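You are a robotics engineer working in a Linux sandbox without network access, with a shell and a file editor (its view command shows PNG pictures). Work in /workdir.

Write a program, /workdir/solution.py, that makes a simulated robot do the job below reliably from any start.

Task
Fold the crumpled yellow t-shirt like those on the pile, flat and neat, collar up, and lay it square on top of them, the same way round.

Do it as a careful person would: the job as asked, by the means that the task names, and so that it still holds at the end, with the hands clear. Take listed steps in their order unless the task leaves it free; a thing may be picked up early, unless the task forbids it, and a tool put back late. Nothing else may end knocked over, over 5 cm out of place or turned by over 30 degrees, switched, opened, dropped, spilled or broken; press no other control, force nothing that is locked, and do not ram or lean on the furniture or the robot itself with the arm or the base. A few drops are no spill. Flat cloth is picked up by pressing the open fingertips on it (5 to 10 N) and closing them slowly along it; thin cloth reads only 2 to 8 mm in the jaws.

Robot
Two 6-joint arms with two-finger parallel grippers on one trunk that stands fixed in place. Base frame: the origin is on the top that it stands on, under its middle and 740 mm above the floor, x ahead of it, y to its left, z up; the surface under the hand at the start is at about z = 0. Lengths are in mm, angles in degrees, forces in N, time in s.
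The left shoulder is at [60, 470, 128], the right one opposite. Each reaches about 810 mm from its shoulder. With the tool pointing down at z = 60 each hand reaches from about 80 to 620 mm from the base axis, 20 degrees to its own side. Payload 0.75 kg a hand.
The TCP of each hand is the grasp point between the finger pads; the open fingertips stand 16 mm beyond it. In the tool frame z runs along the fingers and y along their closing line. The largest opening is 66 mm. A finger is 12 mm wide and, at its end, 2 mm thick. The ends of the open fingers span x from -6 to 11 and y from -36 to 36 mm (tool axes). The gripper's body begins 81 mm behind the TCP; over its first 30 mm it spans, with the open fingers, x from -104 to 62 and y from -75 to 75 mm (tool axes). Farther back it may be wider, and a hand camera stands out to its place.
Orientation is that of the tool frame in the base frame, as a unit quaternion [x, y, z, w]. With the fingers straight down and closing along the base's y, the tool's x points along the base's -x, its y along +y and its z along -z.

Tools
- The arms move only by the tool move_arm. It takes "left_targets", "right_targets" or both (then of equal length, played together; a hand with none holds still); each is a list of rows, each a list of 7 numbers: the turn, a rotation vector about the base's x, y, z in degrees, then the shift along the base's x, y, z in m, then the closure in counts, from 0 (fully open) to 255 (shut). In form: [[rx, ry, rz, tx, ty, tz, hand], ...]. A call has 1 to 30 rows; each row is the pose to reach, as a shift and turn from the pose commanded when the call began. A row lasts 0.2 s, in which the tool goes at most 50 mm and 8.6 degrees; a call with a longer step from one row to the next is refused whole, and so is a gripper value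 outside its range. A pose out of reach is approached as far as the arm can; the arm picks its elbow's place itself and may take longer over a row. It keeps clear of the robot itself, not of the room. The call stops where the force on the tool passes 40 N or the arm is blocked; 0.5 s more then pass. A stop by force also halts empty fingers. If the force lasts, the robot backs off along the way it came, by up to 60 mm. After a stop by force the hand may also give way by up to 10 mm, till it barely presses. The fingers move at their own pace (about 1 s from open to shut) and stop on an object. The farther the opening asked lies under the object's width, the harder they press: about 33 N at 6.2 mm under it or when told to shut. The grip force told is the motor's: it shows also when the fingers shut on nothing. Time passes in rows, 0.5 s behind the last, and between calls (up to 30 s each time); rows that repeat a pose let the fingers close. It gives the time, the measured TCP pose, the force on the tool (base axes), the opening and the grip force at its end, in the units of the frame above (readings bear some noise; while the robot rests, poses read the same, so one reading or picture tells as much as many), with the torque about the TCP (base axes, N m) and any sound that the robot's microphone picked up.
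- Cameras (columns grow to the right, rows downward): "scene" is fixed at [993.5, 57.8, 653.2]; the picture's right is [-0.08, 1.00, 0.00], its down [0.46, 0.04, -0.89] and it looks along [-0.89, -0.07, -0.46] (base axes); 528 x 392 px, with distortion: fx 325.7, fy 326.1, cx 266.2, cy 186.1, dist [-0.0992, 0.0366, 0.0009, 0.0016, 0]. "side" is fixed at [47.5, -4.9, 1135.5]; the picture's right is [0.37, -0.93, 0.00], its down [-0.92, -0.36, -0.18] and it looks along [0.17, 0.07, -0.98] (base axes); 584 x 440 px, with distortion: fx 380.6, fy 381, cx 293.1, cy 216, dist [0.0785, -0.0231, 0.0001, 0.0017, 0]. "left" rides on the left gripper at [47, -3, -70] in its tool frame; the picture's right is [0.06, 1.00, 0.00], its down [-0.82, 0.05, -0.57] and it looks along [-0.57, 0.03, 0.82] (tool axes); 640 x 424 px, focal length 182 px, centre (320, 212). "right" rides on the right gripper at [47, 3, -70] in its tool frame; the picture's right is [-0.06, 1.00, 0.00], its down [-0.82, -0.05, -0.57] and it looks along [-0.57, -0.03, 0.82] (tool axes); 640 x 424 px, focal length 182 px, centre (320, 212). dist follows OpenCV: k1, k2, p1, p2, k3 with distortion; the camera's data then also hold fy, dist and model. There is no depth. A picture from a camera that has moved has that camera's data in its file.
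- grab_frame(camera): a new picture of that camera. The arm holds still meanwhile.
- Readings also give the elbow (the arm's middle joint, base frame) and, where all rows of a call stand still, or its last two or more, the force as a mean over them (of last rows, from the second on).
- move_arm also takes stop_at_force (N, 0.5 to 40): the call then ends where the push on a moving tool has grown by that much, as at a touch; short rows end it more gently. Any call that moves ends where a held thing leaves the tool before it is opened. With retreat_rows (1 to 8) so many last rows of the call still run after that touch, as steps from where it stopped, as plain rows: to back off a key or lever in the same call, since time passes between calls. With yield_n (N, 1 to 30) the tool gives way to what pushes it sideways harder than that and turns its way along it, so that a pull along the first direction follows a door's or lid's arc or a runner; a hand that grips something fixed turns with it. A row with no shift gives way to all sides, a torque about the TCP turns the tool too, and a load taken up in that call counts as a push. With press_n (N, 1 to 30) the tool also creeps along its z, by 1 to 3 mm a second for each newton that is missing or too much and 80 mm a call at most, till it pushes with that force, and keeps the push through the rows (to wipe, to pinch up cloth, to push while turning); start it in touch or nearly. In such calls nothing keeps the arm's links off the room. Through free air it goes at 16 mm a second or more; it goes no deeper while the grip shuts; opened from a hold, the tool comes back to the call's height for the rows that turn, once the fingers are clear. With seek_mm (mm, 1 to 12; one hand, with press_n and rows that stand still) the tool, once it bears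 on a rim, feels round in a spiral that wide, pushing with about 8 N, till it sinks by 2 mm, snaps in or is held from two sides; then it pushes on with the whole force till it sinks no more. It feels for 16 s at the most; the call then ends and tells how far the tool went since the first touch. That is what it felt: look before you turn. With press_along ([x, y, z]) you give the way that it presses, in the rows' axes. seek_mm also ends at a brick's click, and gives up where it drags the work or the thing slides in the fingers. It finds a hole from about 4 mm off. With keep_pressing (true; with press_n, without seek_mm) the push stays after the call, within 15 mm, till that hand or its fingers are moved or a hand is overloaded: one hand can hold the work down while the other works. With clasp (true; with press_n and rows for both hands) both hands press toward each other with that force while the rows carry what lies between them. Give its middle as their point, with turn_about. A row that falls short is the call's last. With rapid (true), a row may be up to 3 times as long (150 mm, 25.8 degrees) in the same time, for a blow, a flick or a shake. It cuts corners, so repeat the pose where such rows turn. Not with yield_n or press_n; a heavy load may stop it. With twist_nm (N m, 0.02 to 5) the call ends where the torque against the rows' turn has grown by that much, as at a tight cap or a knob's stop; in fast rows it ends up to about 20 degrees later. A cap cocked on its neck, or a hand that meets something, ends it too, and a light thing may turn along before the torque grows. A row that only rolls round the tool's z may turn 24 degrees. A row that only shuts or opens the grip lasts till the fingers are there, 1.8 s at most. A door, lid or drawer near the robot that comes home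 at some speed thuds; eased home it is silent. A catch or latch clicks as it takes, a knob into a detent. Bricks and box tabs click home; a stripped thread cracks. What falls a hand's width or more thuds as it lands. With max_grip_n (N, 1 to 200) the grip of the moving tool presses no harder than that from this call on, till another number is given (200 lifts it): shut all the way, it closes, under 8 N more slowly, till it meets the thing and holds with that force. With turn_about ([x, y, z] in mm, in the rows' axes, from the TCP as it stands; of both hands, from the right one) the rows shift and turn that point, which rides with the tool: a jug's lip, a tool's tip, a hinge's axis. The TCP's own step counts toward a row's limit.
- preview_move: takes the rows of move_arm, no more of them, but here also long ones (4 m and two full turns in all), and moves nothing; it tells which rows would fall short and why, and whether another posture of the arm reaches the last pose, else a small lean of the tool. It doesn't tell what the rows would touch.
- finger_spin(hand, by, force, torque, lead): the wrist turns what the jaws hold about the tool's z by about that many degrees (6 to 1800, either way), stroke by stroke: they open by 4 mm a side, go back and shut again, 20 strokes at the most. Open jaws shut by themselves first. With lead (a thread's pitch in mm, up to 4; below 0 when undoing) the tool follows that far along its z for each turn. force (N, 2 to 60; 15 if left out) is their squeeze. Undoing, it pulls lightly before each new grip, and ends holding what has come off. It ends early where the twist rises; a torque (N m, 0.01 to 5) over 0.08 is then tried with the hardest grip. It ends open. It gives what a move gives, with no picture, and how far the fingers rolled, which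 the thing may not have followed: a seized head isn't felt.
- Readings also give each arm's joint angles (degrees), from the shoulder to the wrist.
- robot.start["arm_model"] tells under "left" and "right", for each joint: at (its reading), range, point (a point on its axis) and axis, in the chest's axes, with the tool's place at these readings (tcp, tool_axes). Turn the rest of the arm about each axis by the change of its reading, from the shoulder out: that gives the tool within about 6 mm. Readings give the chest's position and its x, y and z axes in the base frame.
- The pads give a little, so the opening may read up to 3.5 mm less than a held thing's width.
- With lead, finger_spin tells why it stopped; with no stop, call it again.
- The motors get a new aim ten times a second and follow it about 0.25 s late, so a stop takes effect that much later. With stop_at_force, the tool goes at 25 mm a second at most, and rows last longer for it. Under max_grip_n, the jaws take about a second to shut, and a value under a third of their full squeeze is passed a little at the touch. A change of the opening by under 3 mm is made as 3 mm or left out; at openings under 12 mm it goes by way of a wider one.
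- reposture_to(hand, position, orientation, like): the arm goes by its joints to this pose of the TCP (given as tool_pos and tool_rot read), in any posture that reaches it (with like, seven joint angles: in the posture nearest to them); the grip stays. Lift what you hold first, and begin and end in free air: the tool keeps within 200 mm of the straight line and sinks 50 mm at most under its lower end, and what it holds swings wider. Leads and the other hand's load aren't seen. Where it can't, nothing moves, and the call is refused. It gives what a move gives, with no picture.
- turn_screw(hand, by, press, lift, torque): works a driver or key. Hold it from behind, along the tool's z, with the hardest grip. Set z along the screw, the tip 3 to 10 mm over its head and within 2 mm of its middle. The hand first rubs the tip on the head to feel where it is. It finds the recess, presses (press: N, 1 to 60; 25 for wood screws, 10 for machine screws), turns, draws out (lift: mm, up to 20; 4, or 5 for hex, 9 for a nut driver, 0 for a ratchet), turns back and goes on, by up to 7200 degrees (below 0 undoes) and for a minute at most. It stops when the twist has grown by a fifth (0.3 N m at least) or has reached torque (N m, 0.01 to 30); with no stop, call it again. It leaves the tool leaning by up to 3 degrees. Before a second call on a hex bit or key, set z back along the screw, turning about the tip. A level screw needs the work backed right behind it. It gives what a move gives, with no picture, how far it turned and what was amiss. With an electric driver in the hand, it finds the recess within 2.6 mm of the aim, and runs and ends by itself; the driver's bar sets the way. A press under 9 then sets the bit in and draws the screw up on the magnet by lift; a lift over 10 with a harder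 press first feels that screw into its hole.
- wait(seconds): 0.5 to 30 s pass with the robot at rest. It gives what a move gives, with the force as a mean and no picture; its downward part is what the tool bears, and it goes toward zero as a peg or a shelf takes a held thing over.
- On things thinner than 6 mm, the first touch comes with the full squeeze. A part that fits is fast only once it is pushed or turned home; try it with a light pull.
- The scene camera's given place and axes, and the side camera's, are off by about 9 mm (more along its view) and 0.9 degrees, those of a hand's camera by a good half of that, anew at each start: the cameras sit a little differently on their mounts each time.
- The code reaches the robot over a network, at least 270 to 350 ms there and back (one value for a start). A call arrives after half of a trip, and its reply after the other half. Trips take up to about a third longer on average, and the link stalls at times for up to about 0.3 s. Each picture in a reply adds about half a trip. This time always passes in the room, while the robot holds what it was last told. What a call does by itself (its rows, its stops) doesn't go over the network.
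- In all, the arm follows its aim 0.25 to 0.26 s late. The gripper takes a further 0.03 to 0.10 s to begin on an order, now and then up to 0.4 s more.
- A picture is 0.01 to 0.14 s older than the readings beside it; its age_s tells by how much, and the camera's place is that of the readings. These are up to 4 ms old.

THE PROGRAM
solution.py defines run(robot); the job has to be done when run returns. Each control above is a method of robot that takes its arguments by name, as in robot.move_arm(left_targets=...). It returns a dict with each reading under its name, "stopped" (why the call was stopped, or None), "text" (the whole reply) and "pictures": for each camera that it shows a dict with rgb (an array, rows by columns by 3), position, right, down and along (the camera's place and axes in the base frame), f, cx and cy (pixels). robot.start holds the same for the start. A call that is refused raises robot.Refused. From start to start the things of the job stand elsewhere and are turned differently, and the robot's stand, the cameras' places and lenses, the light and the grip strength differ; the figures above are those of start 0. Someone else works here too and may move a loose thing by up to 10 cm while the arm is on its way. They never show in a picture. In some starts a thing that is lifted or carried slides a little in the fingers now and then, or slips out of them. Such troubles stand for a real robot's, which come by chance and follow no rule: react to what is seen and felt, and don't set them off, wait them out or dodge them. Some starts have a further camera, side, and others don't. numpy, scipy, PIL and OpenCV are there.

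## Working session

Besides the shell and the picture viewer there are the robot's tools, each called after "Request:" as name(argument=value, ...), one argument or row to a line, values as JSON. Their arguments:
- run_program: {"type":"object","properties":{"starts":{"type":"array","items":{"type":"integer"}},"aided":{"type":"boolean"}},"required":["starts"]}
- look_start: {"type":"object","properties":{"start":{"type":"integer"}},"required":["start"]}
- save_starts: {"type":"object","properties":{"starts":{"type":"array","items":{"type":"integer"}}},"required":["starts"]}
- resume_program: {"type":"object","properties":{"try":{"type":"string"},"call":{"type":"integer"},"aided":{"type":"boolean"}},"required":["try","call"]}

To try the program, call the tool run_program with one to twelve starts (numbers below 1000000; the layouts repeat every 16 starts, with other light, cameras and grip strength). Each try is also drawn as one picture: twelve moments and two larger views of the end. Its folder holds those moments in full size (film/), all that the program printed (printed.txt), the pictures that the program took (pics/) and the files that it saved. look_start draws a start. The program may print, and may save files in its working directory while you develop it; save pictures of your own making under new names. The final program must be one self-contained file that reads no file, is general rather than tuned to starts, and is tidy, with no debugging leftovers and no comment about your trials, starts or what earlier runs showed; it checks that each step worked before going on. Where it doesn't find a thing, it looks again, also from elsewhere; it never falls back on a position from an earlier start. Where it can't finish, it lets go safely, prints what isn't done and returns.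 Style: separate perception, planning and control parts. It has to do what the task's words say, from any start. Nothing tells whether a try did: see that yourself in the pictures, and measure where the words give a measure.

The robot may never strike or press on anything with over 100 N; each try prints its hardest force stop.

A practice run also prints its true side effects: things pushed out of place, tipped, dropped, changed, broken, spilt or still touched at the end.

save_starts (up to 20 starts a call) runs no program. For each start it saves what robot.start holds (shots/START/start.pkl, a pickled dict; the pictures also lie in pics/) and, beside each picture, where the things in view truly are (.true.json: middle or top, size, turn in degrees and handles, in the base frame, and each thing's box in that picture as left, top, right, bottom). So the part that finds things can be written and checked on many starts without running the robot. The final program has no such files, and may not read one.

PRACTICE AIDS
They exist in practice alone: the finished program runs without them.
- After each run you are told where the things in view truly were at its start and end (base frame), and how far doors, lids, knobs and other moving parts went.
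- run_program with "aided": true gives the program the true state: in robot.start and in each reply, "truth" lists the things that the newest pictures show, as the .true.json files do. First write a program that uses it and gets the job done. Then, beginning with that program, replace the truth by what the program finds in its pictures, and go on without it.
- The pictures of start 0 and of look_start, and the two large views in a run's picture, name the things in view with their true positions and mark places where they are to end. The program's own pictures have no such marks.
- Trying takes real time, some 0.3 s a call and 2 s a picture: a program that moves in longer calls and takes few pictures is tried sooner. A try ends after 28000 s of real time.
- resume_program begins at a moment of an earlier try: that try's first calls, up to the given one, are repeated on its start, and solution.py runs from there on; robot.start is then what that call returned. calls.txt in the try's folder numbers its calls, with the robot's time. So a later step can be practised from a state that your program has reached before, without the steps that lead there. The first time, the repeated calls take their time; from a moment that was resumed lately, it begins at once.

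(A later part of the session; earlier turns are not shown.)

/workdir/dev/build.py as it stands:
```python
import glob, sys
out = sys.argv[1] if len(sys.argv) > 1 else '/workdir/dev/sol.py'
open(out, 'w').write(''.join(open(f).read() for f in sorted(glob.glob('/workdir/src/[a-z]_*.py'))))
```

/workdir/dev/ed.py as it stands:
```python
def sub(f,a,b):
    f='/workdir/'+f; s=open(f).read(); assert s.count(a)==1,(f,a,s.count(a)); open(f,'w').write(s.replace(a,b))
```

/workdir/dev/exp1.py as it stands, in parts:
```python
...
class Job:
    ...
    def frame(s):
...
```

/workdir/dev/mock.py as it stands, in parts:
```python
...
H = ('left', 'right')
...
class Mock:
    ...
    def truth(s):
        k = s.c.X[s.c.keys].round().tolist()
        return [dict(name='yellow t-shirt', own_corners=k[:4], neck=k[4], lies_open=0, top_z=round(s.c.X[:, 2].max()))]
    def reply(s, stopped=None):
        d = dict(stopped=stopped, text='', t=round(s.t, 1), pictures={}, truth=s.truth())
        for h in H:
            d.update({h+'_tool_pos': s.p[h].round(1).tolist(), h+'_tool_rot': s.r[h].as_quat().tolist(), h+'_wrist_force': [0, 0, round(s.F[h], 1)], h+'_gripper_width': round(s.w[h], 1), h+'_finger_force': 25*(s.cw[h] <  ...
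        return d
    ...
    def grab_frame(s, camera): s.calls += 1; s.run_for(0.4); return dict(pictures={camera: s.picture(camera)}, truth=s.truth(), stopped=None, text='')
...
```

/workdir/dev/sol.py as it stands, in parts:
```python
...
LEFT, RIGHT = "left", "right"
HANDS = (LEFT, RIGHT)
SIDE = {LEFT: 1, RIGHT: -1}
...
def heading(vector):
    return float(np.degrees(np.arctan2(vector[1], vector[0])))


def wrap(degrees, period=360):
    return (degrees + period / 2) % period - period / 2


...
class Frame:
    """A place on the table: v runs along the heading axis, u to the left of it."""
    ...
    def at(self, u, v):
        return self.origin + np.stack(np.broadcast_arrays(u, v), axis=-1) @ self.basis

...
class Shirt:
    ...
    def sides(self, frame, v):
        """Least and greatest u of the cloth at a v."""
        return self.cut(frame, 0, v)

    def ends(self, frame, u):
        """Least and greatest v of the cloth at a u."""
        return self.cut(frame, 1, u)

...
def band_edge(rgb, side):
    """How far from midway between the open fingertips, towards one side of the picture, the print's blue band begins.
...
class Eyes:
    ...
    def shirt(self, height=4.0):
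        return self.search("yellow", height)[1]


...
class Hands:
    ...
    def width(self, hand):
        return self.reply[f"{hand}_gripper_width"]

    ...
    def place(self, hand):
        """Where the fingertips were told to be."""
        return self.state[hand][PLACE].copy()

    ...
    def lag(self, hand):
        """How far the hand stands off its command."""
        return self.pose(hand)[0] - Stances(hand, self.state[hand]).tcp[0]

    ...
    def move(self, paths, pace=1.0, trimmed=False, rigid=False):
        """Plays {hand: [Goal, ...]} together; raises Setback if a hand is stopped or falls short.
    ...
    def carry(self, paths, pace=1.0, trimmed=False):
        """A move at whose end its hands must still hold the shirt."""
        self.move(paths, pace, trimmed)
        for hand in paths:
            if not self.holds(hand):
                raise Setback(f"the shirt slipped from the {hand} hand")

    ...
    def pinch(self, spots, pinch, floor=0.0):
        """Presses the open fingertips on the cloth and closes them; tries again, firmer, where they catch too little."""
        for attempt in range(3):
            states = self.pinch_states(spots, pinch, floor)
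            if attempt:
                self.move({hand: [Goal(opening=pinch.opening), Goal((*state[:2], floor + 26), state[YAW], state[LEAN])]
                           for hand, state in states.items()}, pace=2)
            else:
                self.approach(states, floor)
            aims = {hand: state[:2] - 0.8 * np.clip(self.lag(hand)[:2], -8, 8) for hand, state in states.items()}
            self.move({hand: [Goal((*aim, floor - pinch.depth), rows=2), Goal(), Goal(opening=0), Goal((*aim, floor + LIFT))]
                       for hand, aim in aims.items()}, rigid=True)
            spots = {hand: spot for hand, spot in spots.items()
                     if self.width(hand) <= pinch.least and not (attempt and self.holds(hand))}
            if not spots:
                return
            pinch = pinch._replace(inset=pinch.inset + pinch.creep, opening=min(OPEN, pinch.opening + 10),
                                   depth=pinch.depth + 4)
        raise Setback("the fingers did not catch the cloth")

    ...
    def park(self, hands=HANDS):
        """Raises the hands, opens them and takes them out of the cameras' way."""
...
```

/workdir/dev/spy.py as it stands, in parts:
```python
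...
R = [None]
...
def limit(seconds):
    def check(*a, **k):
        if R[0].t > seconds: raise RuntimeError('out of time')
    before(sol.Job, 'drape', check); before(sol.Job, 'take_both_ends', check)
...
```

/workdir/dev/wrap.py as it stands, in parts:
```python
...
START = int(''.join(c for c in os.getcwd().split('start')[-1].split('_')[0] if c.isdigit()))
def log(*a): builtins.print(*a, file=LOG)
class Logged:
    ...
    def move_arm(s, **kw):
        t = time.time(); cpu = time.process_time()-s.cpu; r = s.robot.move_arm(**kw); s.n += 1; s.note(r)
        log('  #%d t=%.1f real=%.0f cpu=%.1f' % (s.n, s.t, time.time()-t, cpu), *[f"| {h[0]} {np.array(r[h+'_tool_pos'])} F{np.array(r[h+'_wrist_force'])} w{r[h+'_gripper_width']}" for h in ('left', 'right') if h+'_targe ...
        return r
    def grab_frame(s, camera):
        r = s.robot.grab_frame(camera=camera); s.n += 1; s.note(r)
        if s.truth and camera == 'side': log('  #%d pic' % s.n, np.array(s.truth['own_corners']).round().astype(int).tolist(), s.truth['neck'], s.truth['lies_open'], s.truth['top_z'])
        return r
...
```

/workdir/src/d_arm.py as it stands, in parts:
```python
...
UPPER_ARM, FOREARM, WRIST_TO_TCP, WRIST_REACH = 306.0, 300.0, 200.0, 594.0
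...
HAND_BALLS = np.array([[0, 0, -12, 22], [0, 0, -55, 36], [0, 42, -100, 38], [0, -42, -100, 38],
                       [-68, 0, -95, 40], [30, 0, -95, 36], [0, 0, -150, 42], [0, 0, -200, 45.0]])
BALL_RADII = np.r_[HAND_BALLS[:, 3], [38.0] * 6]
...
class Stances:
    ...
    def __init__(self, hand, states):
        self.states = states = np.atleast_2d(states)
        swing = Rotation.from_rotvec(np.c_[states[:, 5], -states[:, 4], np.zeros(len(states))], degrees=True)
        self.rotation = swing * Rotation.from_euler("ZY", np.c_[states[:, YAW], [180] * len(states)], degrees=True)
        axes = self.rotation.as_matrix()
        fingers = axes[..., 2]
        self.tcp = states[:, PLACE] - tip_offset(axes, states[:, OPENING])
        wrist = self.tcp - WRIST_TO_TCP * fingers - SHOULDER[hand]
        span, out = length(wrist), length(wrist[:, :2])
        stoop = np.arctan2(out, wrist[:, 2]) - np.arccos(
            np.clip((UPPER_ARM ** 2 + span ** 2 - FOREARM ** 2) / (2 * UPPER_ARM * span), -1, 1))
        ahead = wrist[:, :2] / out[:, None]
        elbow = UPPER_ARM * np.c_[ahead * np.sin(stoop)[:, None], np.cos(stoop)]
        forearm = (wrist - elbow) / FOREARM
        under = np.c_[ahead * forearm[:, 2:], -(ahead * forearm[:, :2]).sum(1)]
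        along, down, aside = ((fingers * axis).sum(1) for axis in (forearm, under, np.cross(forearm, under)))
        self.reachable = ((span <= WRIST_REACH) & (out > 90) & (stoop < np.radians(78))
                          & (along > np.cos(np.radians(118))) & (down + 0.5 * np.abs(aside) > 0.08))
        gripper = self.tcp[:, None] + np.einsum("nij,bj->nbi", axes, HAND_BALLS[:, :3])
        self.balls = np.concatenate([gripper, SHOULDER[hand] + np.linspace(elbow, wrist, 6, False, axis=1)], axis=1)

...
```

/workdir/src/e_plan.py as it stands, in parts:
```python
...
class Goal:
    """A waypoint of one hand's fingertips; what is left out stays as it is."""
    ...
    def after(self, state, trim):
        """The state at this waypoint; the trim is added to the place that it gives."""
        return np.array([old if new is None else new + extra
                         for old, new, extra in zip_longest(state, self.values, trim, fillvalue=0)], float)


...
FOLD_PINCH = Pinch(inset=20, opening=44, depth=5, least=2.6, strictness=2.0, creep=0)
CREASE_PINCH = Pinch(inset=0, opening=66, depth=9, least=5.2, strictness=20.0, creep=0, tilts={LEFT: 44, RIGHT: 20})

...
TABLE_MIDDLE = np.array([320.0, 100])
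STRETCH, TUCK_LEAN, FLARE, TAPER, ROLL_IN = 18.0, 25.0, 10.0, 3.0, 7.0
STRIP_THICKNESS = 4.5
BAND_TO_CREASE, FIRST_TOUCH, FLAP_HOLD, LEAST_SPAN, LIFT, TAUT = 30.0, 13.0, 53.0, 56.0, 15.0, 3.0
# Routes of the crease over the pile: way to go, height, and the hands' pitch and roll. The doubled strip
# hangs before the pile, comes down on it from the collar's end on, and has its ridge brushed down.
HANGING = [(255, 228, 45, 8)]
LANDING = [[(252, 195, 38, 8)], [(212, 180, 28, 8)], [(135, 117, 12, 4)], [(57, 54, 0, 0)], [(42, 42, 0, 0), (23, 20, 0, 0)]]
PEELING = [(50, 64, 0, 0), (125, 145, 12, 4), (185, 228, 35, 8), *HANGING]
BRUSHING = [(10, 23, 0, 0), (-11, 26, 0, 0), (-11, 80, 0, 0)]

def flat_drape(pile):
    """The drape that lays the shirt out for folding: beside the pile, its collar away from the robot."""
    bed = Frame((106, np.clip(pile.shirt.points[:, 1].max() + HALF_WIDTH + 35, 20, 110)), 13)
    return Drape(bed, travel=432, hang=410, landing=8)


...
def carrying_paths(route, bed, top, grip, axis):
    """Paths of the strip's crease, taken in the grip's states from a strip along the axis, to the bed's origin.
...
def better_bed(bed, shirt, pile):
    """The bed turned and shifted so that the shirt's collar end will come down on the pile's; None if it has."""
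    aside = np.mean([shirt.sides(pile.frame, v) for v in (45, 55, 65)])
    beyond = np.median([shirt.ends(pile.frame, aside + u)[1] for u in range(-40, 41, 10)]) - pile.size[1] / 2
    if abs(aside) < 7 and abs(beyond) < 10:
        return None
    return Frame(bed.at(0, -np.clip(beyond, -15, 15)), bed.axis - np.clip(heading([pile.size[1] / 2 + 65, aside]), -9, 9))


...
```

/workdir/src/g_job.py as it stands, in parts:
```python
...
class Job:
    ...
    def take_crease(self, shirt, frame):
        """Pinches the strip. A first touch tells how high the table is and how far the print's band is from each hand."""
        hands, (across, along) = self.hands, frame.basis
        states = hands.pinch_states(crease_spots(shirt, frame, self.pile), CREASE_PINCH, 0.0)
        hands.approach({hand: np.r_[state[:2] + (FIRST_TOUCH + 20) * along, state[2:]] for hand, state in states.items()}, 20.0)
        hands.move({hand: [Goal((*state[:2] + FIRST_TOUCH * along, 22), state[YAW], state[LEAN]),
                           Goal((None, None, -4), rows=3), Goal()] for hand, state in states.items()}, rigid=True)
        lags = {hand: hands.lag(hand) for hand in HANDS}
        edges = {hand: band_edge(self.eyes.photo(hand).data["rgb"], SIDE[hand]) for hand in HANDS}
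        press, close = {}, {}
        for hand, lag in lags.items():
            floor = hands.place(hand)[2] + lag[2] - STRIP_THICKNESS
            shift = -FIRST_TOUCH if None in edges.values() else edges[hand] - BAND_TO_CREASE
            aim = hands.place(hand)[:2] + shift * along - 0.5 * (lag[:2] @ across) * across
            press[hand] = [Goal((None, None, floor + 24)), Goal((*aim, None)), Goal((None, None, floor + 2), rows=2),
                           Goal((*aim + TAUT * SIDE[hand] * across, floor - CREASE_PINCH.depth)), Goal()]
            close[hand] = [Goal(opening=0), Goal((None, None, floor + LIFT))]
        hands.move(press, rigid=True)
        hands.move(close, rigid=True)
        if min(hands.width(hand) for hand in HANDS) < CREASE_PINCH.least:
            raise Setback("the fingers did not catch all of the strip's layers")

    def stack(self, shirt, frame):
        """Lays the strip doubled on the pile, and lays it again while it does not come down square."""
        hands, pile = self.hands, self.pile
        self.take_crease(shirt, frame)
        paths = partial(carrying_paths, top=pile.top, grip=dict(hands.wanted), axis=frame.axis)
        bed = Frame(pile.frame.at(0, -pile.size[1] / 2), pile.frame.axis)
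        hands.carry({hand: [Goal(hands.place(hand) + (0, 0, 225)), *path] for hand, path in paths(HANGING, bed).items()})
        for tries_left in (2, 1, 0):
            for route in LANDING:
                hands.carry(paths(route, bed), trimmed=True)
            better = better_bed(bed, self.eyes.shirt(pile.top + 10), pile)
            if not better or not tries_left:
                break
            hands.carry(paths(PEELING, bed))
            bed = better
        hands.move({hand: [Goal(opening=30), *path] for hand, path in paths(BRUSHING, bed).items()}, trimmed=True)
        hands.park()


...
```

```bash
cd /workdir; python3 - <<'E'
import sys; sys.path.insert(0,'dev')
from ed import sub
sub('src/d_arm.py','[-68, 0, -95, 40]','[-70, 0, -102, 33]')
sub('src/d_arm.py','''((span <= WRIST_REACH) & (out > 90) & (stoop < np.radians(78))''','''((span <= WRIST_REACH) & (out > 90) & (ahead[:, 0] > -0.15) & (stoop < np.radians(78))''')
sub('src/e_plan.py','HALF_WIDTH + 35, 20, 110','HALF_WIDTH + 50, 20, 110')
sub('src/e_plan.py','= 18.0, 25.0, 10.0, 3.0, 7.0','= 18.0, 25.0, 14.0, 3.0, 7.0')
sub('src/e_plan.py','LEAST_SPAN, LIFT, TAUT = 30.0, 13.0, 53.0, 56.0, 15.0, 3.0','LEAST_SPAN, LIFT, SKID = 30.0, 13.0, 53.0, 56.0, 15.0, 3.0\nTAUT = 0')
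sub('src/e_plan.py','''HANGING = [(255, 228, 45, 8)]
LANDING = [[(252, 195, 38, 8)], [(212, 180, 28, 8)], [(135, 117, 12, 4)], [(57, 54, 0, 0)], [(42, 42, 0, 0), (23, 20, 0, 0)]]
PEELING = [(50, 64, 0, 0), (125, 145, 12, 4), (185, 228, 35, 8), *HANGING]
BRUSHING = [(10, 23, 0, 0), (-11, 26, 0, 0), (-11, 80, 0, 0)]''','''HANGING = [(255, 228, 35, 12)]
LANDING = [[(252, 195, 30, 12)], [(212, 180, 22, 12)], [(135, 117, 8, 5)], [(57, 54, -5, 0)], [(42, 42, -8, 0), (23, 20, -10, 0)]]
PEELING = [(50, 64, -5, 0), (125, 145, 8, 5), (185, 228, 28, 12), *HANGING]
BRUSHING = [(10, 23, -12, 0), (-11, 26, -15, 0), (-11, 80, -15, 0), (130, 130, 0, 0)]''')
sub('src/e_plan.py','heading([pile.size[1] / 2 + 65, aside])','heading([pile.size[1], aside])')
sub('src/g_job.py','*aim + TAUT * SIDE[hand] * across','*aim + SKID * SIDE[hand] * across')
sub('src/g_job.py','Goal((None, None, floor + LIFT))]','Goal((*aim, floor + LIFT))]')
sub('src/g_job.py','pile.frame.at(0, -pile.size[1] / 2)','pile.frame.at(0, 5 - pile.size[1] / 2)')
sub('dev/wrap.py',"s.truth['lies_open'], s.truth['top_z'])","s.truth['lies_open'], s.truth['top_z'], 'corners', np.array(s.truth.get('corners', [[0, 0]]))[:, :2].astype(int).tolist(), 'red', [t['centre'] for t in s.things if 'red' in t['name']])")
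sub('dev/wrap.py',"r['stopped'] or '')\n","r['stopped'] or '', [l for l in r['text'].split('\\n') if ':' not in l[:24] and l][:3] if 'row' in r['text'] else '')\n")
E
cat > dev/v19.py <<'E'
import sys; sys.path.insert(0, '/workdir/dev')
from spy import *
limit(125)
sol.STRICT_ATTEMPTS, sol.LENIENT_ATTEMPTS = 0, 1
sol.CREASE_PINCH = CREASE_PINCH._replace(least=1)
def pics(*names):
    for n in names: R[0].grab_frame(camera=n)
def tell(n, H):
    out = []
    for h in HANDS: out += ['|', H.state[h][:6], 'lag', H.lag(h), 'F', np.array(H.reply[h+'_wrist_force']), H.width(h)]
    log(n, *out)
def moved(r, H, paths, *a, **k):
    who = sys._getframe(2).f_code.co_name
    if who == 'take_crease':
        tell(who.upper(), H)
        if len(paths[LEFT]) == 5:
            log('CHECK', *[sol.band_edge(R[0].grab_frame(camera=h)['pictures'][h]['rgb'], SIDE[h]) for h in HANDS])
    if who == 'stack': tell('BRUSH', H)
def carried(r, H, paths, *a, **k):
    if sys._getframe(2).f_code.co_name == 'stack': tell('CARRY', H)
after(sol.Hands, 'move', moved)
after(sol.Hands, 'carry', carried)
after(sol, 'band_edge', lambda r, *a: log('EDGE', r))
def bedded(r, bed, shirt, pile):
    aside = np.mean([shirt.sides(pile.frame, v) for v in (45, 55, 65)])
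    beyond = np.median([shirt.ends(pile.frame, aside + u)[1] for u in range(-40, 41, 10)]) - pile.size[1] / 2
    log('BED', bed.origin, round(bed.axis, 1), 'aside %.1f beyond %.1f' % (aside, beyond), 'sides', *[shirt.sides(pile.frame, v) for v in (20, 55, 80)], 'next', r and (r.origin, round(r.axis, 1)))
after(sol, 'better_bed', bedded)
V = [(3, 0), (15, 0), (9, -3)]
def stack(self, shirt, frame):
    hands, pile = self.hands, self.pile
    self.take_crease(shirt, frame)
    grip = dict(hands.wanted)
    bed = Frame(pile.frame.at(0, 5-pile.size[1] / 2), pile.frame.axis)
    def paths(route, bed, k):
        roll, sol.TAUT = V[(START+k*(1 if START % 2 else -1)) % 3]
        return carrying_paths([(*r[:3], r[3]*roll/12) for r in route], bed, pile.top, grip, frame.axis)
    hands.carry({hand: [Goal(hands.place(hand) + (0, 0, 225)), *path] for hand, path in paths(HANGING, bed, 0).items()})
    for k in range(3):
        log('VARIANT', V[(START+k*(1 if START % 2 else -1)) % 3]); pics('scene')
        for route in LANDING: hands.carry(paths(route, bed, k), trimmed=True)
        better = sol.better_bed(bed, self.eyes.shirt(pile.top + 10), pile)
        if k == 2: break
        hands.carry(paths(PEELING, bed, k+1))
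        bed = better or bed
    hands.move({hand: [Goal(opening=30), *path] for hand, path in paths(BRUSHING, bed, k).items()}, trimmed=True)
    hands.park(); pics('scene')
sol.Job.stack = stack
E
python3 dev/build.py; (time python3 dev/mock.py 16 dev/v19.py "flat=(330,100,10,True)") 2>&1 | grep -v -E 'overstretch' | tail; awk '/^STRIP/{f=1} f' mock/m_start16/log.txt | grep -v -E '^(  #.* pic|EDGE|LOOK)' | cut -c1-200 | grep -v '^  #' ; tail -12 mock/m_start16/log.txt
```

```text
MOCK reach left [291. 111.  20.] 296.5132770265327 [ -46.   14.  133. -110.   26.  136.]
MOCK reach left [291. 114.   9.] 293.24734408286093 [ -46.   16.  133. -114.   27.  141.]
MOCK reach left [291. 114.   9.] 293.24734408286093 [ -46.   16.  133. -114.   27.  141.]
MOCK reach left [291. 114.   9.] 293.24734408286093 [ -46.   16.  133. -114.   27.  141.]
Not done: the shirt is not the pile's size; the shirt's edges are off the pile's; the collar is not in the middle
mock 16 sim 146 real 87

real	1m27.141s
user	1m26.845s
sys	0m0.571s
STRIP [109.  35.] 10 [-85.  85.] [-85.  84.] [-85.  84.] [-91.  89.] [-92.  94.] neck [ 26. 418.] ["the collar is not in the strip's middle"]
PILE red [ 133. -254.] 1.6 [177. 216.] 64
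TAKE_CREASE | [306. 103.  -4. -80.   9. -47.] lag [ 0. -0.  8.] F [ 0.  0. 16.] 66.0 | [317.  41.  -4. 100.  -5.  28.] lag [-0.  0.  7.] F [ 0.  0. 14.] 66.0
TAKE_CREASE | [292. 104.  -9. -80.   9. -47.] lag [-0. -0. 14.] F [ 0.  0. 29.] 66.0 | [305.  36. -10. 100.  -5.  28.] lag [ 0.  0. 14.] F [ 0.  0. 29.] 66.0
CHECK None None
TAKE_CREASE | [293. 101.  15. -80.   9. -47.] lag [ 0. -0. -0.] F [0 0 0] 11.5 | [304.  39.  14. 100.  -5.  28.] lag [-0. -0. -0.] F [0 0 0] 8.0
CARRY | [ 284. -218.  292. -110.   21.  -65.] lag [ 0.  1. -0.] F [0 0 0] 11.5 | [ 286. -281.  291.  106.   27.   46.] lag [ 0.  1. -0.] F [0 0 0] 8.0
VARIANT (15, 0)
CARRY | [ 281. -219.  259. -107.   18.  -64.] lag [ 0. -0.  0.] F [0 0 0] 11.5 | [ 283. -282.  258.  104.   23.   45.] lag [0. 0. 1.] F [0 0 0] 8.0
CARRY | [ 241. -219.  243. -102.   14.  -64.] lag [1. 0. 0.] F [0 0 0] 11.5 | [ 243. -282.  242.  100.   16.   44.] lag [1. 0. 0.] F [0 0 0] 8.0
CARRY | [ 163. -221.  180.  -93.    7.  -54.] lag [1. 0. 0.] F [0 0 0] 11.5 | [ 165. -284.  180.   94.    6.   35.] lag [0. 0. 0.] F [0 0 0] 8.0
CARRY | [  86. -224.  117.  -86.   -2.  -48.] lag [1. 0. 0.] F [0 0 0] 11.5 | [  87. -286.  116.   90.   -5.   28.] lag [1. 0. 0.] F [0 0 0] 8.0
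CARRY | [  52. -225.   83.  -84.  -11.  -48.] lag [ 0. -0.  0.] F [0 0 0] 11.5 | [  53. -287.   82.   89.  -15.   28.] lag [0. 0. 0.] F [0 0 0] 8.0
BED [  30. -256.] 1.6 aside -20.3 beyond 7.2 sides [-102.   52.] [-107.   65.] [-75.  62.] next (array([  23., -257.]), np.float64(7.0))
CARRY | [ 284. -218.  292. -106.   31.  -58.] lag [-1.  0. -0.] F [0 0 0] 11.5 | [ 286. -281.  291.  102.   30.   34.] lag [-1. -0.  0.] F [0 0 0] 8.0
VARIANT (3, 0)
CARRY | [ 270. -195.  259.  -98.   28.  -50.] lag [ 0. -0.  0.] F [0 0 0] 11.5 | [ 277. -257.  258.  105.   23.   35.] lag [ 0. -0.  0.] F [0 0 0] 8.0
CARRY | [ 229. -200.  243.  -94.   22.  -50.] lag [1. 0. 0.] F [0 0 0] 11.5 | [ 237. -262.  242.  103.   16.   34.] lag [1. 0. 0.] F [0 0 0] 8.0
CARRY | [ 152. -209.  180.  -87.   12.  -48.] lag [0. 0. 0.] F [0 0 0] 11.5 | [ 160. -271.  179.   99.    4.   30.] lag [1. 0. 0.] F [0 0 0] 8.0
CARRY | [  75. -219.  117.  -81.   -3.  -48.] lag [0. 0. 0.] F [0 0 0] 11.5 | [  83. -281.  116.   96.   -8.   27.] lag [0. 0. 0.] F [0 0 0] 8.0
CARRY | [  41. -223.   83.  -79.  -12.  -49.] lag [0. 0. 0.] F [0 0 0] 11.5 | [  49. -285.   82.   94.  -13.   27.] lag [0. 0. 0.] F [0 0 0] 8.0
BED [  23. -257.] 7.0 aside -9.9 beyond -2.4 sides [-94.  73.] [-115.   95.] [-84.  96.] next (array([  25., -256.]), np.float64(9.6))
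CARRY | [ 272. -198.  292. -102.   29.  -56.] lag [-1. -0. -0.] F [0 0 0] 11.5 | [ 279. -254.  291.  109.   25.   42.] lag [-1. -0. -0.] F [0 0 0] 8.0
VARIANT (9, -3)
CARRY | [ 270. -186.  259.  -97.   29.  -55.] lag [ 0. -0.  1.] F [0 0 0] 11.5 | [ 279. -242.  258.  110.   19.   42.] lag [-0. -0.  0.] F [0 0 0] 8.0
CARRY | [ 229. -193.  243.  -92.   24.  -55.] lag [1. 0. 0.] F [0 0 0] 11.5 | [ 239. -249.  242.  107.   12.   40.] lag [1. 0. 0.] F [0 0 0] 8.0
CARRY | [ 153. -206.  180.  -84.   14.  -50.] lag [0. 0. 0.] F [0 0 0] 11.5 | [ 162. -262.  180.  102.    2.   33.] lag [0. 0. 0.] F [0 0 0] 8.0
CARRY | [  76. -219.  117.  -78.   -1.  -48.] lag [0. 0. 0.] F [0 0 0] 11.5 | [  86. -275.  116.   98.   -9.   32.] lag [0. 0. 0.] F [0 0 0] 8.0
CARRY | [  43. -225.   83.  -76.  -14.  -49.] lag [0. 0. 0.] F [0 0 0] 11.5 | [  52. -281.   82.   97.  -14.   31.] lag [0. 0. 0.] F [0 0 0] 8.0
BED [  25. -256.] 9.6 aside -4.9 beyond -14.8 sides [-92.  65.] [-94.  77.] [-46.  43.] next (array([  40., -254.]), np.float64(10.9))
BRUSH | [ 148. -207.  193.  -80.    8.  -47.] lag [-1. -0. -0.] F [0 0 0] 30.0 | [ 158. -263.  192.  100.   -5.   28.] lag [-1. -0. -0.] F [0 0 0] 30.0
PILE yellow [ 127. -270.] 2.5 [207. 235.] 85
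RESULT [-16.  -6.] 1 [207. 235.] 0.89 neck [ 26. 120.] rise 21 ["the shirt is not the pile's size", "the shirt's edges are off the pile's", 'the collar is not in the middle']
ATTEMPT ["the shirt is not the pile's size", "the shirt's edges are off the pile's", 'the collar is not in the middle']
END ["the shirt is not the pile's size", "the shirt's edges are off the pile's", 'the collar is not in the middle']
LOOK stack area 203
BED [  25. -256.] 9.6 aside -4.9 beyond -14.8 sides [-92.  65.] [-94.  77.] [-46.  43.] next (array([  40., -254.]), np.float64(10.9))
  #82 t=138.5 real=2 cpu=0.2 | l [ 146. -197.  212.] F[0 0 0] w30.0 | r [ 158. -268.  211.] F[0 0 0] w30.0  
BRUSH | [ 148. -207.  193.  -80.    8.  -47.] lag [-1. -0. -0.] F [0 0 0] 30.0 | [ 158. -263.  192.  100.   -5.   28.] lag [-1. -0. -0.] F [0 0 0] 30.0
  #83 t=141.3 real=2 cpu=0.1 | l [302. 538. 236.] F[0 0 0] w66.0 | r [ 302. -539.  236.] F[0 0 0] w66.0  
  #85 pic [[158, -272, 64], [198, -333, 64], [143, -329, 64], [137, -346, 25]] [238.0, -228.0, 64.0] 0 90 corners [[0, 0]] red []
  #86 t=143.9 real=1 cpu=0.1 | r [ 147. -270.  359.] F[0 0 0] w66.0  
  #88 t=146.2 real=2 cpu=0.0 | r [ 302. -539.  237.] F[0 0 0] w66.0  
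PILE yellow [ 127. -270.] 2.5 [207. 235.] 85
RESULT [-16.  -6.] 1 [207. 235.] 0.89 neck [ 26. 120.] rise 21 ["the shirt is not the pile's size", "the shirt's edges are off the pile's", 'the collar is not in the middle']
ATTEMPT ["the shirt is not the pile's size", "the shirt's edges are off the pile's", 'the collar is not in the middle']
END ["the shirt is not the pile's size", "the shirt's edges are off the pile's", 'the collar is not in the middle']
```

```bash
cd /workdir; python3 - <<'E'
import sys; sys.path.insert(0,'dev')
from ed import sub
sub('src/e_plan.py','tilts={LEFT: 44, RIGHT: 20}','tilts={LEFT: 42.5, RIGHT: 28}')
E
python3 dev/build.py; cp dev/v19.py solution.py
```

```text
(no output)
```

Request:
run_program(
  starts=[16,29,18,19,20,21,22,23,24,25,26,27],
  aided=true,
)

```text
start 16: the program ran to its end; ended at 174 s after 82 calls; force stops 0; side effects: none; picture: runs/019_start16/film.png
truly, at the start (base frame, mm): yellow t-shirt middle [162.0, 74.0, 22.0], its own corners (two of the hem, then the upper outer ends) [[109.0, 58.0, 3.0], [167.0, 79.0, 2.0], [186.0, 8.0, 1.0], [135.0, 194.0, 2.0]], the middle of its top edge [213.0, 102.0, 2.0], 22% lying open; flat washing basket middle [485.0, -390.0, 38.0], turned 0.0 degrees; folded red t-shirt middle [135.0, -251.0, 52.0], turned -90.0 degrees; folded white t-shirt middle [143.0, -245.0, 31.0], turned -89.0 degrees; orange middle [575.0, -170.0, 35.0], turned -90.0 degrees; folded teal t-shirt middle [135.0, -253.0, 10.0], turned -91.0 degrees; mug middle [565.0, 590.0, 48.0], turned 110.0 degrees
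truly, at the end (base frame, mm): yellow t-shirt middle [137.0, -245.0, 79.0], its own corners (two of the hem, then the upper outer ends) [[209.0, -223.0, 64.0], [246.0, -293.0, 76.0], [181.0, -204.0, 85.0], [203.0, -296.0, 82.0]], the middle of its top edge [249.0, -242.0, 82.0], 23% lying open; flat washing basket middle [485.0, -390.0, 38.0], turned 0.0 degrees; mug middle [565.0, 590.0, 48.0], turned 110.0 degrees; folded red t-shirt middle [135.0, -251.0, 52.0], turned -90.0 degrees; folded white t-shirt middle [143.0, -245.0, 31.0], turned -89.0 degrees; folded teal t-shirt middle [135.0, -253.0, 10.0], turned -91.0 degrees
The shirt lies folded on the pile.

start 29: the program ran to its end; ended at 102 s after 38 calls; force stops 0; side effects: none; picture: runs/019_start29/film.png
truly, at the start (base frame, mm): yellow t-shirt middle [133.0, 158.0, 22.0], its own corners (two of the hem, then the upper outer ends) [[86.0, 128.0, 3.0], [136.0, 164.0, 2.0], [174.0, 101.0, 1.0], [74.0, 266.0, 2.0]], the middle of its top edge [174.0, 199.0, 2.0], 22% lying open; flat washing basket middle [485.0, -390.0, 38.0], turned 0.0 degrees; folded red t-shirt middle [135.0, -251.0, 52.0], turned -90.0 degrees; folded white t-shirt middle [143.0, -245.0, 31.0], turned -89.0 degrees; orange middle [575.0, -170.0, 35.0], turned -90.0 degrees; mug middle [565.0, 590.0, 48.0], turned 110.0 degrees; folded teal t-shirt middle [135.0, -253.0, 10.0], turned -91.0 degrees
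truly, at the end (base frame, mm): yellow t-shirt middle [329.0, 100.0, 13.0], its own corners (two of the hem, then the upper outer ends) [[387.0, 43.0, 5.0], [277.0, -148.0, 13.0], [236.0, -8.0, 1.0], [271.0, 349.0, 7.0]], the middle of its top edge [331.0, 233.0, 2.0], 40% lying open; flat washing basket middle [485.0, -390.0, 38.0], turned 0.0 degrees; mug middle [565.0, 590.0, 48.0], turned 110.0 degrees; folded red t-shirt middle [135.0, -251.0, 52.0], turned -90.0 degrees; folded white t-shirt middle [143.0, -245.0, 31.0], turned -89.0 degrees; folded teal t-shirt middle [135.0, -253.0, 10.0], turned -91.0 degrees
Not done: the shirt is not folded and stacked; the shirt's hem does not show

start 18: the program ran to its end; ended at 166 s after 82 calls; force stops 0; side effects: none; picture: runs/019_start18/film.png
truly, at the start (base frame, mm): yellow t-shirt middle [161.0, 77.0, 22.0], its own corners (two of the hem, then the upper outer ends) [[105.0, 74.0, 3.0], [167.0, 81.0, 2.0], [168.0, 7.0, 1.0], [162.0, 200.0, 2.0]], the middle of its top edge [216.0, 93.0, 2.0], 22% lying open; flat washing basket middle [485.0, -390.0, 38.0], turned 0.0 degrees; folded red t-shirt middle [135.0, -251.0, 52.0], turned -90.0 degrees; folded white t-shirt middle [143.0, -245.0, 31.0], turned -89.0 degrees; orange middle [575.0, -170.0, 35.0], turned -90.0 degrees; folded teal t-shirt middle [135.0, -253.0, 10.0], turned -91.0 degrees
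truly, at the end (base frame, mm): yellow t-shirt middle [123.0, -247.0, 76.0], its own corners (two of the hem, then the upper outer ends) [[224.0, -188.0, 64.0], [240.0, -286.0, 76.0], [172.0, -211.0, 80.0], [195.0, -234.0, 82.0]], the middle of its top edge [238.0, -249.0, 68.0], 29% lying open; flat washing basket middle [485.0, -390.0, 38.0], turned 0.0 degrees; mug middle [565.0, 590.0, 48.0], turned 110.0 degrees; folded red t-shirt middle [135.0, -251.0, 52.0], turned -90.0 degrees; folded white t-shirt middle [143.0, -245.0, 31.0], turned -89.0 degrees; folded teal t-shirt middle [135.0, -253.0, 10.0], turned -91.0 degrees
The shirt lies folded on the pile.

start 19: the program ran to its end; ended at 174 s after 82 calls; force stops 0; side effects: none; picture: runs/019_start19/film.png
truly, at the start (base frame, mm): yellow t-shirt middle [145.0, 144.0, 22.0], its own corners (two of the hem, then the upper outer ends) [[89.0, 143.0, 3.0], [151.0, 148.0, 2.0], [150.0, 74.0, 1.0], [150.0, 267.0, 2.0]], the middle of its top edge [201.0, 158.0, 2.0], 22% lying open; flat washing basket middle [485.0, -390.0, 38.0], turned 0.0 degrees; folded red t-shirt middle [135.0, -251.0, 52.0], turned -90.0 degrees; folded white t-shirt middle [143.0, -245.0, 31.0], turned -89.0 degrees; orange middle [575.0, -170.0, 35.0], turned -90.0 degrees; folded teal t-shirt middle [135.0, -253.0, 10.0], turned -91.0 degrees; mug middle [565.0, 590.0, 48.0], turned 110.0 degrees
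truly, at the end (base frame, mm): yellow t-shirt middle [125.0, -256.0, 76.0], its own corners (two of the hem, then the upper outer ends) [[231.0, -248.0, 68.0], [218.0, -286.0, 70.0], [166.0, -205.0, 75.0], [177.0, -302.0, 85.0]], the middle of its top edge [235.0, -250.0, 70.0], 25% lying open; flat washing basket middle [485.0, -390.0, 38.0], turned 0.0 degrees; mug middle [565.0, 590.0, 48.0], turned 110.0 degrees; folded red t-shirt middle [135.0, -251.0, 52.0], turned -90.0 degrees; folded white t-shirt middle [143.0, -245.0, 31.0], turned -89.0 degrees; folded teal t-shirt middle [135.0, -253.0, 10.0], turned -91.0 degrees
The shirt lies folded on the pile.

start 20: the program ran to its end; ended at 59 s after 23 calls; force stops 0; side effects: none; picture: runs/019_start20/film.png
truly, at the start (base frame, mm): yellow t-shirt middle [217.0, 75.0, 22.0], its own corners (two of the hem, then the upper outer ends) [[162.0, 74.0, 3.0], [224.0, 79.0, 2.0], [223.0, 5.0, 1.0], [224.0, 198.0, 2.0]], the middle of its top edge [274.0, 89.0, 2.0], 22% lying open; flat washing basket middle [485.0, -390.0, 38.0], turned 0.0 degrees; folded red t-shirt middle [135.0, -251.0, 52.0], turned -90.0 degrees; folded white t-shirt middle [143.0, -245.0, 31.0], turned -89.0 degrees; orange middle [575.0, -170.0, 35.0], turned -90.0 degrees; folded teal t-shirt middle [135.0, -253.0, 10.0], turned -91.0 degrees
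truly, at the end (base frame, mm): yellow t-shirt middle [353.0, 106.0, 19.0], its own corners (two of the hem, then the upper outer ends) [[275.0, 239.0, 27.0], [330.0, -34.0, 30.0], [392.0, -55.0, 1.0], [365.0, 297.0, 1.0]], the middle of its top edge [312.0, 108.0, 2.0], 31% lying open; flat washing basket middle [485.0, -390.0, 38.0], turned 0.0 degrees; mug middle [565.0, 590.0, 48.0], turned 110.0 degrees; folded red t-shirt middle [135.0, -251.0, 52.0], turned -90.0 degrees; folded white t-shirt middle [143.0, -245.0, 31.0], turned -89.0 degrees; folded teal t-shirt middle [135.0, -253.0, 10.0], turned -91.0 degrees
Not done: the shirt is not folded and stacked; the right hand cannot reach [556.  17. 465.]

start 21: the program ran to its end; ended at 199 s after 93 calls; force stops 0; side effects: none; picture: runs/019_start21/film.png
truly, at the start (base frame, mm): yellow t-shirt middle [184.0, 84.0, 22.0], its own corners (two of the hem, then the upper outer ends) [[137.0, 54.0, 3.0], [187.0, 90.0, 2.0], [225.0, 27.0, 1.0], [125.0, 192.0, 2.0]], the middle of its top edge [225.0, 125.0, 2.0], 22% lying open; flat washing basket middle [485.0, -390.0, 38.0], turned 0.0 degrees; folded red t-shirt middle [135.0, -251.0, 52.0], turned -90.0 degrees; folded white t-shirt middle [143.0, -245.0, 31.0], turned -89.0 degrees; orange middle [575.0, -170.0, 35.0], turned -90.0 degrees; folded teal t-shirt middle [135.0, -253.0, 10.0], turned -91.0 degrees
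truly, at the end (base frame, mm): yellow t-shirt middle [128.0, -254.0, 80.0], its own corners (two of the hem, then the upper outer ends) [[199.0, -193.0, 64.0], [246.0, -295.0, 69.0], [185.0, -213.0, 87.0], [161.0, -293.0, 87.0]], the middle of its top edge [246.0, -251.0, 71.0], 24% lying open; flat washing basket middle [485.0, -390.0, 38.0], turned 0.0 degrees; mug middle [565.0, 590.0, 48.0], turned 110.0 degrees; folded red t-shirt middle [135.0, -251.0, 52.0], turned -90.0 degrees; folded white t-shirt middle [143.0, -245.0, 31.0], turned -89.0 degrees; folded teal t-shirt middle [135.0, -253.0, 10.0], turned -91.0 degrees
Not done: the shirt is not folded and stacked; the collar does not show at the shirt's far end

start 22: the program ran to its end; ended at 171 s after 85 calls; force stops 0; side effects: none; picture: runs/019_start22/film.png
truly, at the start (base frame, mm): yellow t-shirt middle [166.0, 82.0, 22.0], its own corners (two of the hem, then the upper outer ends) [[111.0, 82.0, 3.0], [172.0, 86.0, 2.0], [171.0, 12.0, 1.0], [174.0, 205.0, 2.0]], the middle of its top edge [223.0, 95.0, 2.0], 22% lying open; flat washing basket middle [485.0, -390.0, 38.0], turned 0.0 degrees; folded red t-shirt middle [135.0, -251.0, 52.0], turned -90.0 degrees; folded white t-shirt middle [143.0, -245.0, 31.0], turned -89.0 degrees; orange middle [575.0, -170.0, 35.0], turned -90.0 degrees; mug middle [565.0, 590.0, 48.0], turned 110.0 degrees; folded teal t-shirt middle [135.0, -253.0, 10.0], turned -91.0 degrees
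truly, at the end (base frame, mm): yellow t-shirt middle [122.0, -246.0, 77.0], its own corners (two of the hem, then the upper outer ends) [[248.0, -205.0, 78.0], [250.0, -279.0, 77.0], [128.0, -186.0, 78.0], [155.0, -272.0, 80.0]], the middle of its top edge [213.0, -270.0, 82.0], 26% lying open; flat washing basket middle [485.0, -390.0, 38.0], turned 0.0 degrees; mug middle [565.0, 590.0, 48.0], turned 110.0 degrees; folded red t-shirt middle [135.0, -251.0, 52.0], turned -90.0 degrees; folded white t-shirt middle [143.0, -245.0, 31.0], turned -89.0 degrees; folded teal t-shirt middle [135.0, -253.0, 10.0], turned -91.0 degrees
Not done: the shirt is not folded and stacked; the collar does not show at the shirt's far end

start 23: the program ran to its end; ended at 181 s after 84 calls; force stops 0; side effects: none; picture: runs/019_start23/film.png
truly, at the start (base frame, mm): yellow t-shirt middle [106.0, 149.0, 22.0], its own corners (two of the hem, then the upper outer ends) [[52.0, 139.0, 3.0], [112.0, 153.0, 2.0], [123.0, 81.0, 1.0], [92.0, 271.0, 2.0]], the middle of its top edge [159.0, 171.0, 2.0], 22% lying open; flat washing basket middle [485.0, -390.0, 38.0], turned 0.0 degrees; mug middle [565.0, 590.0, 48.0], turned 110.0 degrees; folded red t-shirt middle [135.0, -251.0, 52.0], turned -90.0 degrees; folded white t-shirt middle [143.0, -245.0, 31.0], turned -89.0 degrees; orange middle [575.0, -170.0, 35.0], turned -90.0 degrees; folded teal t-shirt middle [135.0, -253.0, 10.0], turned -91.0 degrees
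truly, at the end (base frame, mm): yellow t-shirt middle [125.0, -244.0, 77.0], its own corners (two of the hem, then the upper outer ends) [[220.0, -220.0, 70.0], [216.0, -233.0, 75.0], [172.0, -184.0, 74.0], [178.0, -281.0, 77.0]], the middle of its top edge [233.0, -246.0, 65.0], 24% lying open; flat washing basket middle [485.0, -390.0, 38.0], turned 0.0 degrees; mug middle [565.0, 590.0, 48.0], turned 110.0 degrees; folded red t-shirt middle [135.0, -251.0, 52.0], turned -90.0 degrees; folded white t-shirt middle [143.0, -245.0, 31.0], turned -89.0 degrees; folded teal t-shirt middle [135.0, -253.0, 10.0], turned -91.0 degrees
The shirt lies folded on the pile.

start 24: the program ran to its end; ended at 174 s after 82 calls; force stops 0; side effects: none; picture: runs/019_start24/film.png
truly, at the start (base frame, mm): yellow t-shirt middle [178.0, 84.0, 22.0], its own corners (two of the hem, then the upper outer ends) [[140.0, 44.0, 3.0], [180.0, 91.0, 2.0], [232.0, 39.0, 1.0], [95.0, 175.0, 2.0]], the middle of its top edge [208.0, 134.0, 2.0], 22% lying open; flat washing basket middle [485.0, -390.0, 38.0], turned 0.0 degrees; folded red t-shirt middle [135.0, -251.0, 52.0], turned -90.0 degrees; folded white t-shirt middle [143.0, -245.0, 31.0], turned -89.0 degrees; orange middle [575.0, -170.0, 35.0], turned -90.0 degrees; folded teal t-shirt middle [135.0, -253.0, 10.0], turned -91.0 degrees; mug middle [565.0, 590.0, 48.0], turned 110.0 degrees
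truly, at the end (base frame, mm): yellow t-shirt middle [124.0, -250.0, 74.0], its own corners (two of the hem, then the upper outer ends) [[238.0, -211.0, 71.0], [230.0, -247.0, 76.0], [180.0, -215.0, 73.0], [172.0, -291.0, 79.0]], the middle of its top edge [227.0, -257.0, 77.0], 28% lying open; flat washing basket middle [485.0, -390.0, 38.0], turned 0.0 degrees; mug middle [565.0, 590.0, 48.0], turned 110.0 degrees; folded red t-shirt middle [135.0, -251.0, 52.0], turned -90.0 degrees; folded white t-shirt middle [143.0, -245.0, 31.0], turned -89.0 degrees; folded teal t-shirt middle [135.0, -253.0, 10.0], turned -91.0 degrees
The shirt lies folded on the pile.

start 25: the program ran to its end; ended at 169 s after 82 calls; force stops 0; side effects: none; picture: runs/019_start25/film.png
truly, at the start (base frame, mm): yellow t-shirt middle [158.0, 151.0, 22.0], its own corners (two of the hem, then the upper outer ends) [[105.0, 134.0, 3.0], [163.0, 156.0, 2.0], [182.0, 85.0, 1.0], [130.0, 270.0, 2.0]], the middle of its top edge [208.0, 179.0, 2.0], 22% lying open; flat washing basket middle [485.0, -390.0, 38.0], turned 0.0 degrees; mug middle [565.0, 590.0, 48.0], turned 110.0 degrees; folded red t-shirt middle [135.0, -251.0, 52.0], turned -90.0 degrees; folded white t-shirt middle [143.0, -245.0, 31.0], turned -89.0 degrees; orange middle [575.0, -170.0, 35.0], turned -90.0 degrees; folded teal t-shirt middle [135.0, -253.0, 10.0], turned -91.0 degrees
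truly, at the end (base frame, mm): yellow t-shirt middle [139.0, -250.0, 76.0], its own corners (two of the hem, then the upper outer ends) [[250.0, -216.0, 67.0], [239.0, -283.0, 68.0], [192.0, -211.0, 71.0], [170.0, -282.0, 75.0]], the middle of its top edge [248.0, -256.0, 68.0], 24% lying open; flat washing basket middle [485.0, -390.0, 38.0], turned 0.0 degrees; mug middle [565.0, 590.0, 48.0], turned 110.0 degrees; folded red t-shirt middle [135.0, -251.0, 52.0], turned -90.0 degrees; folded white t-shirt middle [143.0, -245.0, 31.0], turned -89.0 degrees; folded teal t-shirt middle [135.0, -253.0, 10.0], turned -91.0 degrees
Not done: the shirt is not square

start 26: the program ran to its end; ended at 173 s after 84 calls; force stops 0; side effects: none; picture: runs/019_start26/film.png
truly, at the start (base frame, mm): yellow t-shirt middle [180.0, 98.0, 22.0], its own corners (two of the hem, then the upper outer ends) [[125.0, 89.0, 3.0], [185.0, 102.0, 2.0], [195.0, 29.0, 1.0], [169.0, 220.0, 2.0]], the middle of its top edge [234.0, 119.0, 2.0], 22% lying open; flat washing basket middle [485.0, -390.0, 38.0], turned 0.0 degrees; mug middle [565.0, 590.0, 48.0], turned 110.0 degrees; folded red t-shirt middle [135.0, -251.0, 52.0], turned -90.0 degrees; folded white t-shirt middle [143.0, -245.0, 31.0], turned -89.0 degrees; orange middle [575.0, -170.0, 35.0], turned -90.0 degrees; folded teal t-shirt middle [135.0, -253.0, 10.0], turned -91.0 degrees
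truly, at the end (base frame, mm): yellow t-shirt middle [132.0, -246.0, 74.0], its own corners (two of the hem, then the upper outer ends) [[246.0, -208.0, 71.0], [242.0, -288.0, 70.0], [187.0, -206.0, 73.0], [189.0, -267.0, 73.0]], the middle of its top edge [232.0, -258.0, 69.0], 28% lying open; flat washing basket middle [485.0, -390.0, 38.0], turned 0.0 degrees; mug middle [565.0, 590.0, 48.0], turned 110.0 degrees; folded red t-shirt middle [135.0, -251.0, 52.0], turned -90.0 degrees; folded white t-shirt middle [143.0, -245.0, 31.0], turned -89.0 degrees; folded teal t-shirt middle [135.0, -253.0, 10.0], turned -91.0 degrees
The shirt lies folded on the pile.

start 27: the program ran to its end; ended at 185 s after 88 calls; force stops 0; side effects: none; picture: runs/019_start27/film.png
truly, at the start (base frame, mm): yellow t-shirt middle [204.0, 130.0, 22.0], its own corners (two of the hem, then the upper outer ends) [[151.0, 112.0, 3.0], [208.0, 135.0, 2.0], [229.0, 64.0, 1.0], [173.0, 249.0, 2.0]], the middle of its top edge [253.0, 159.0, 2.0], 22% lying open; folded red t-shirt middle [135.0, -251.0, 52.0], turned -90.0 degrees; folded white t-shirt middle [143.0, -245.0, 31.0], turned -89.0 degrees; mug middle [565.0, 590.0, 48.0], turned 110.0 degrees; folded teal t-shirt middle [135.0, -253.0, 10.0], turned -91.0 degrees; orange middle [575.0, -170.0, 35.0], turned -90.0 degrees
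truly, at the end (base frame, mm): yellow t-shirt middle [125.0, -263.0, 76.0], its own corners (two of the hem, then the upper outer ends) [[224.0, -259.0, 67.0], [200.0, -295.0, 79.0], [187.0, -284.0, 75.0], [186.0, -288.0, 83.0]], the middle of its top edge [238.0, -258.0, 64.0], 28% lying open; flat washing basket middle [485.0, -390.0, 38.0], turned 0.0 degrees; mug middle [565.0, 590.0, 48.0], turned 110.0 degrees; folded red t-shirt middle [135.0, -251.0, 52.0], turned -90.0 degrees; folded white t-shirt middle [143.0, -245.0, 31.0], turned -89.0 degrees; folded teal t-shirt middle [135.0, -253.0, 10.0], turned -91.0 degrees
The shirt lies folded on the pile.
```

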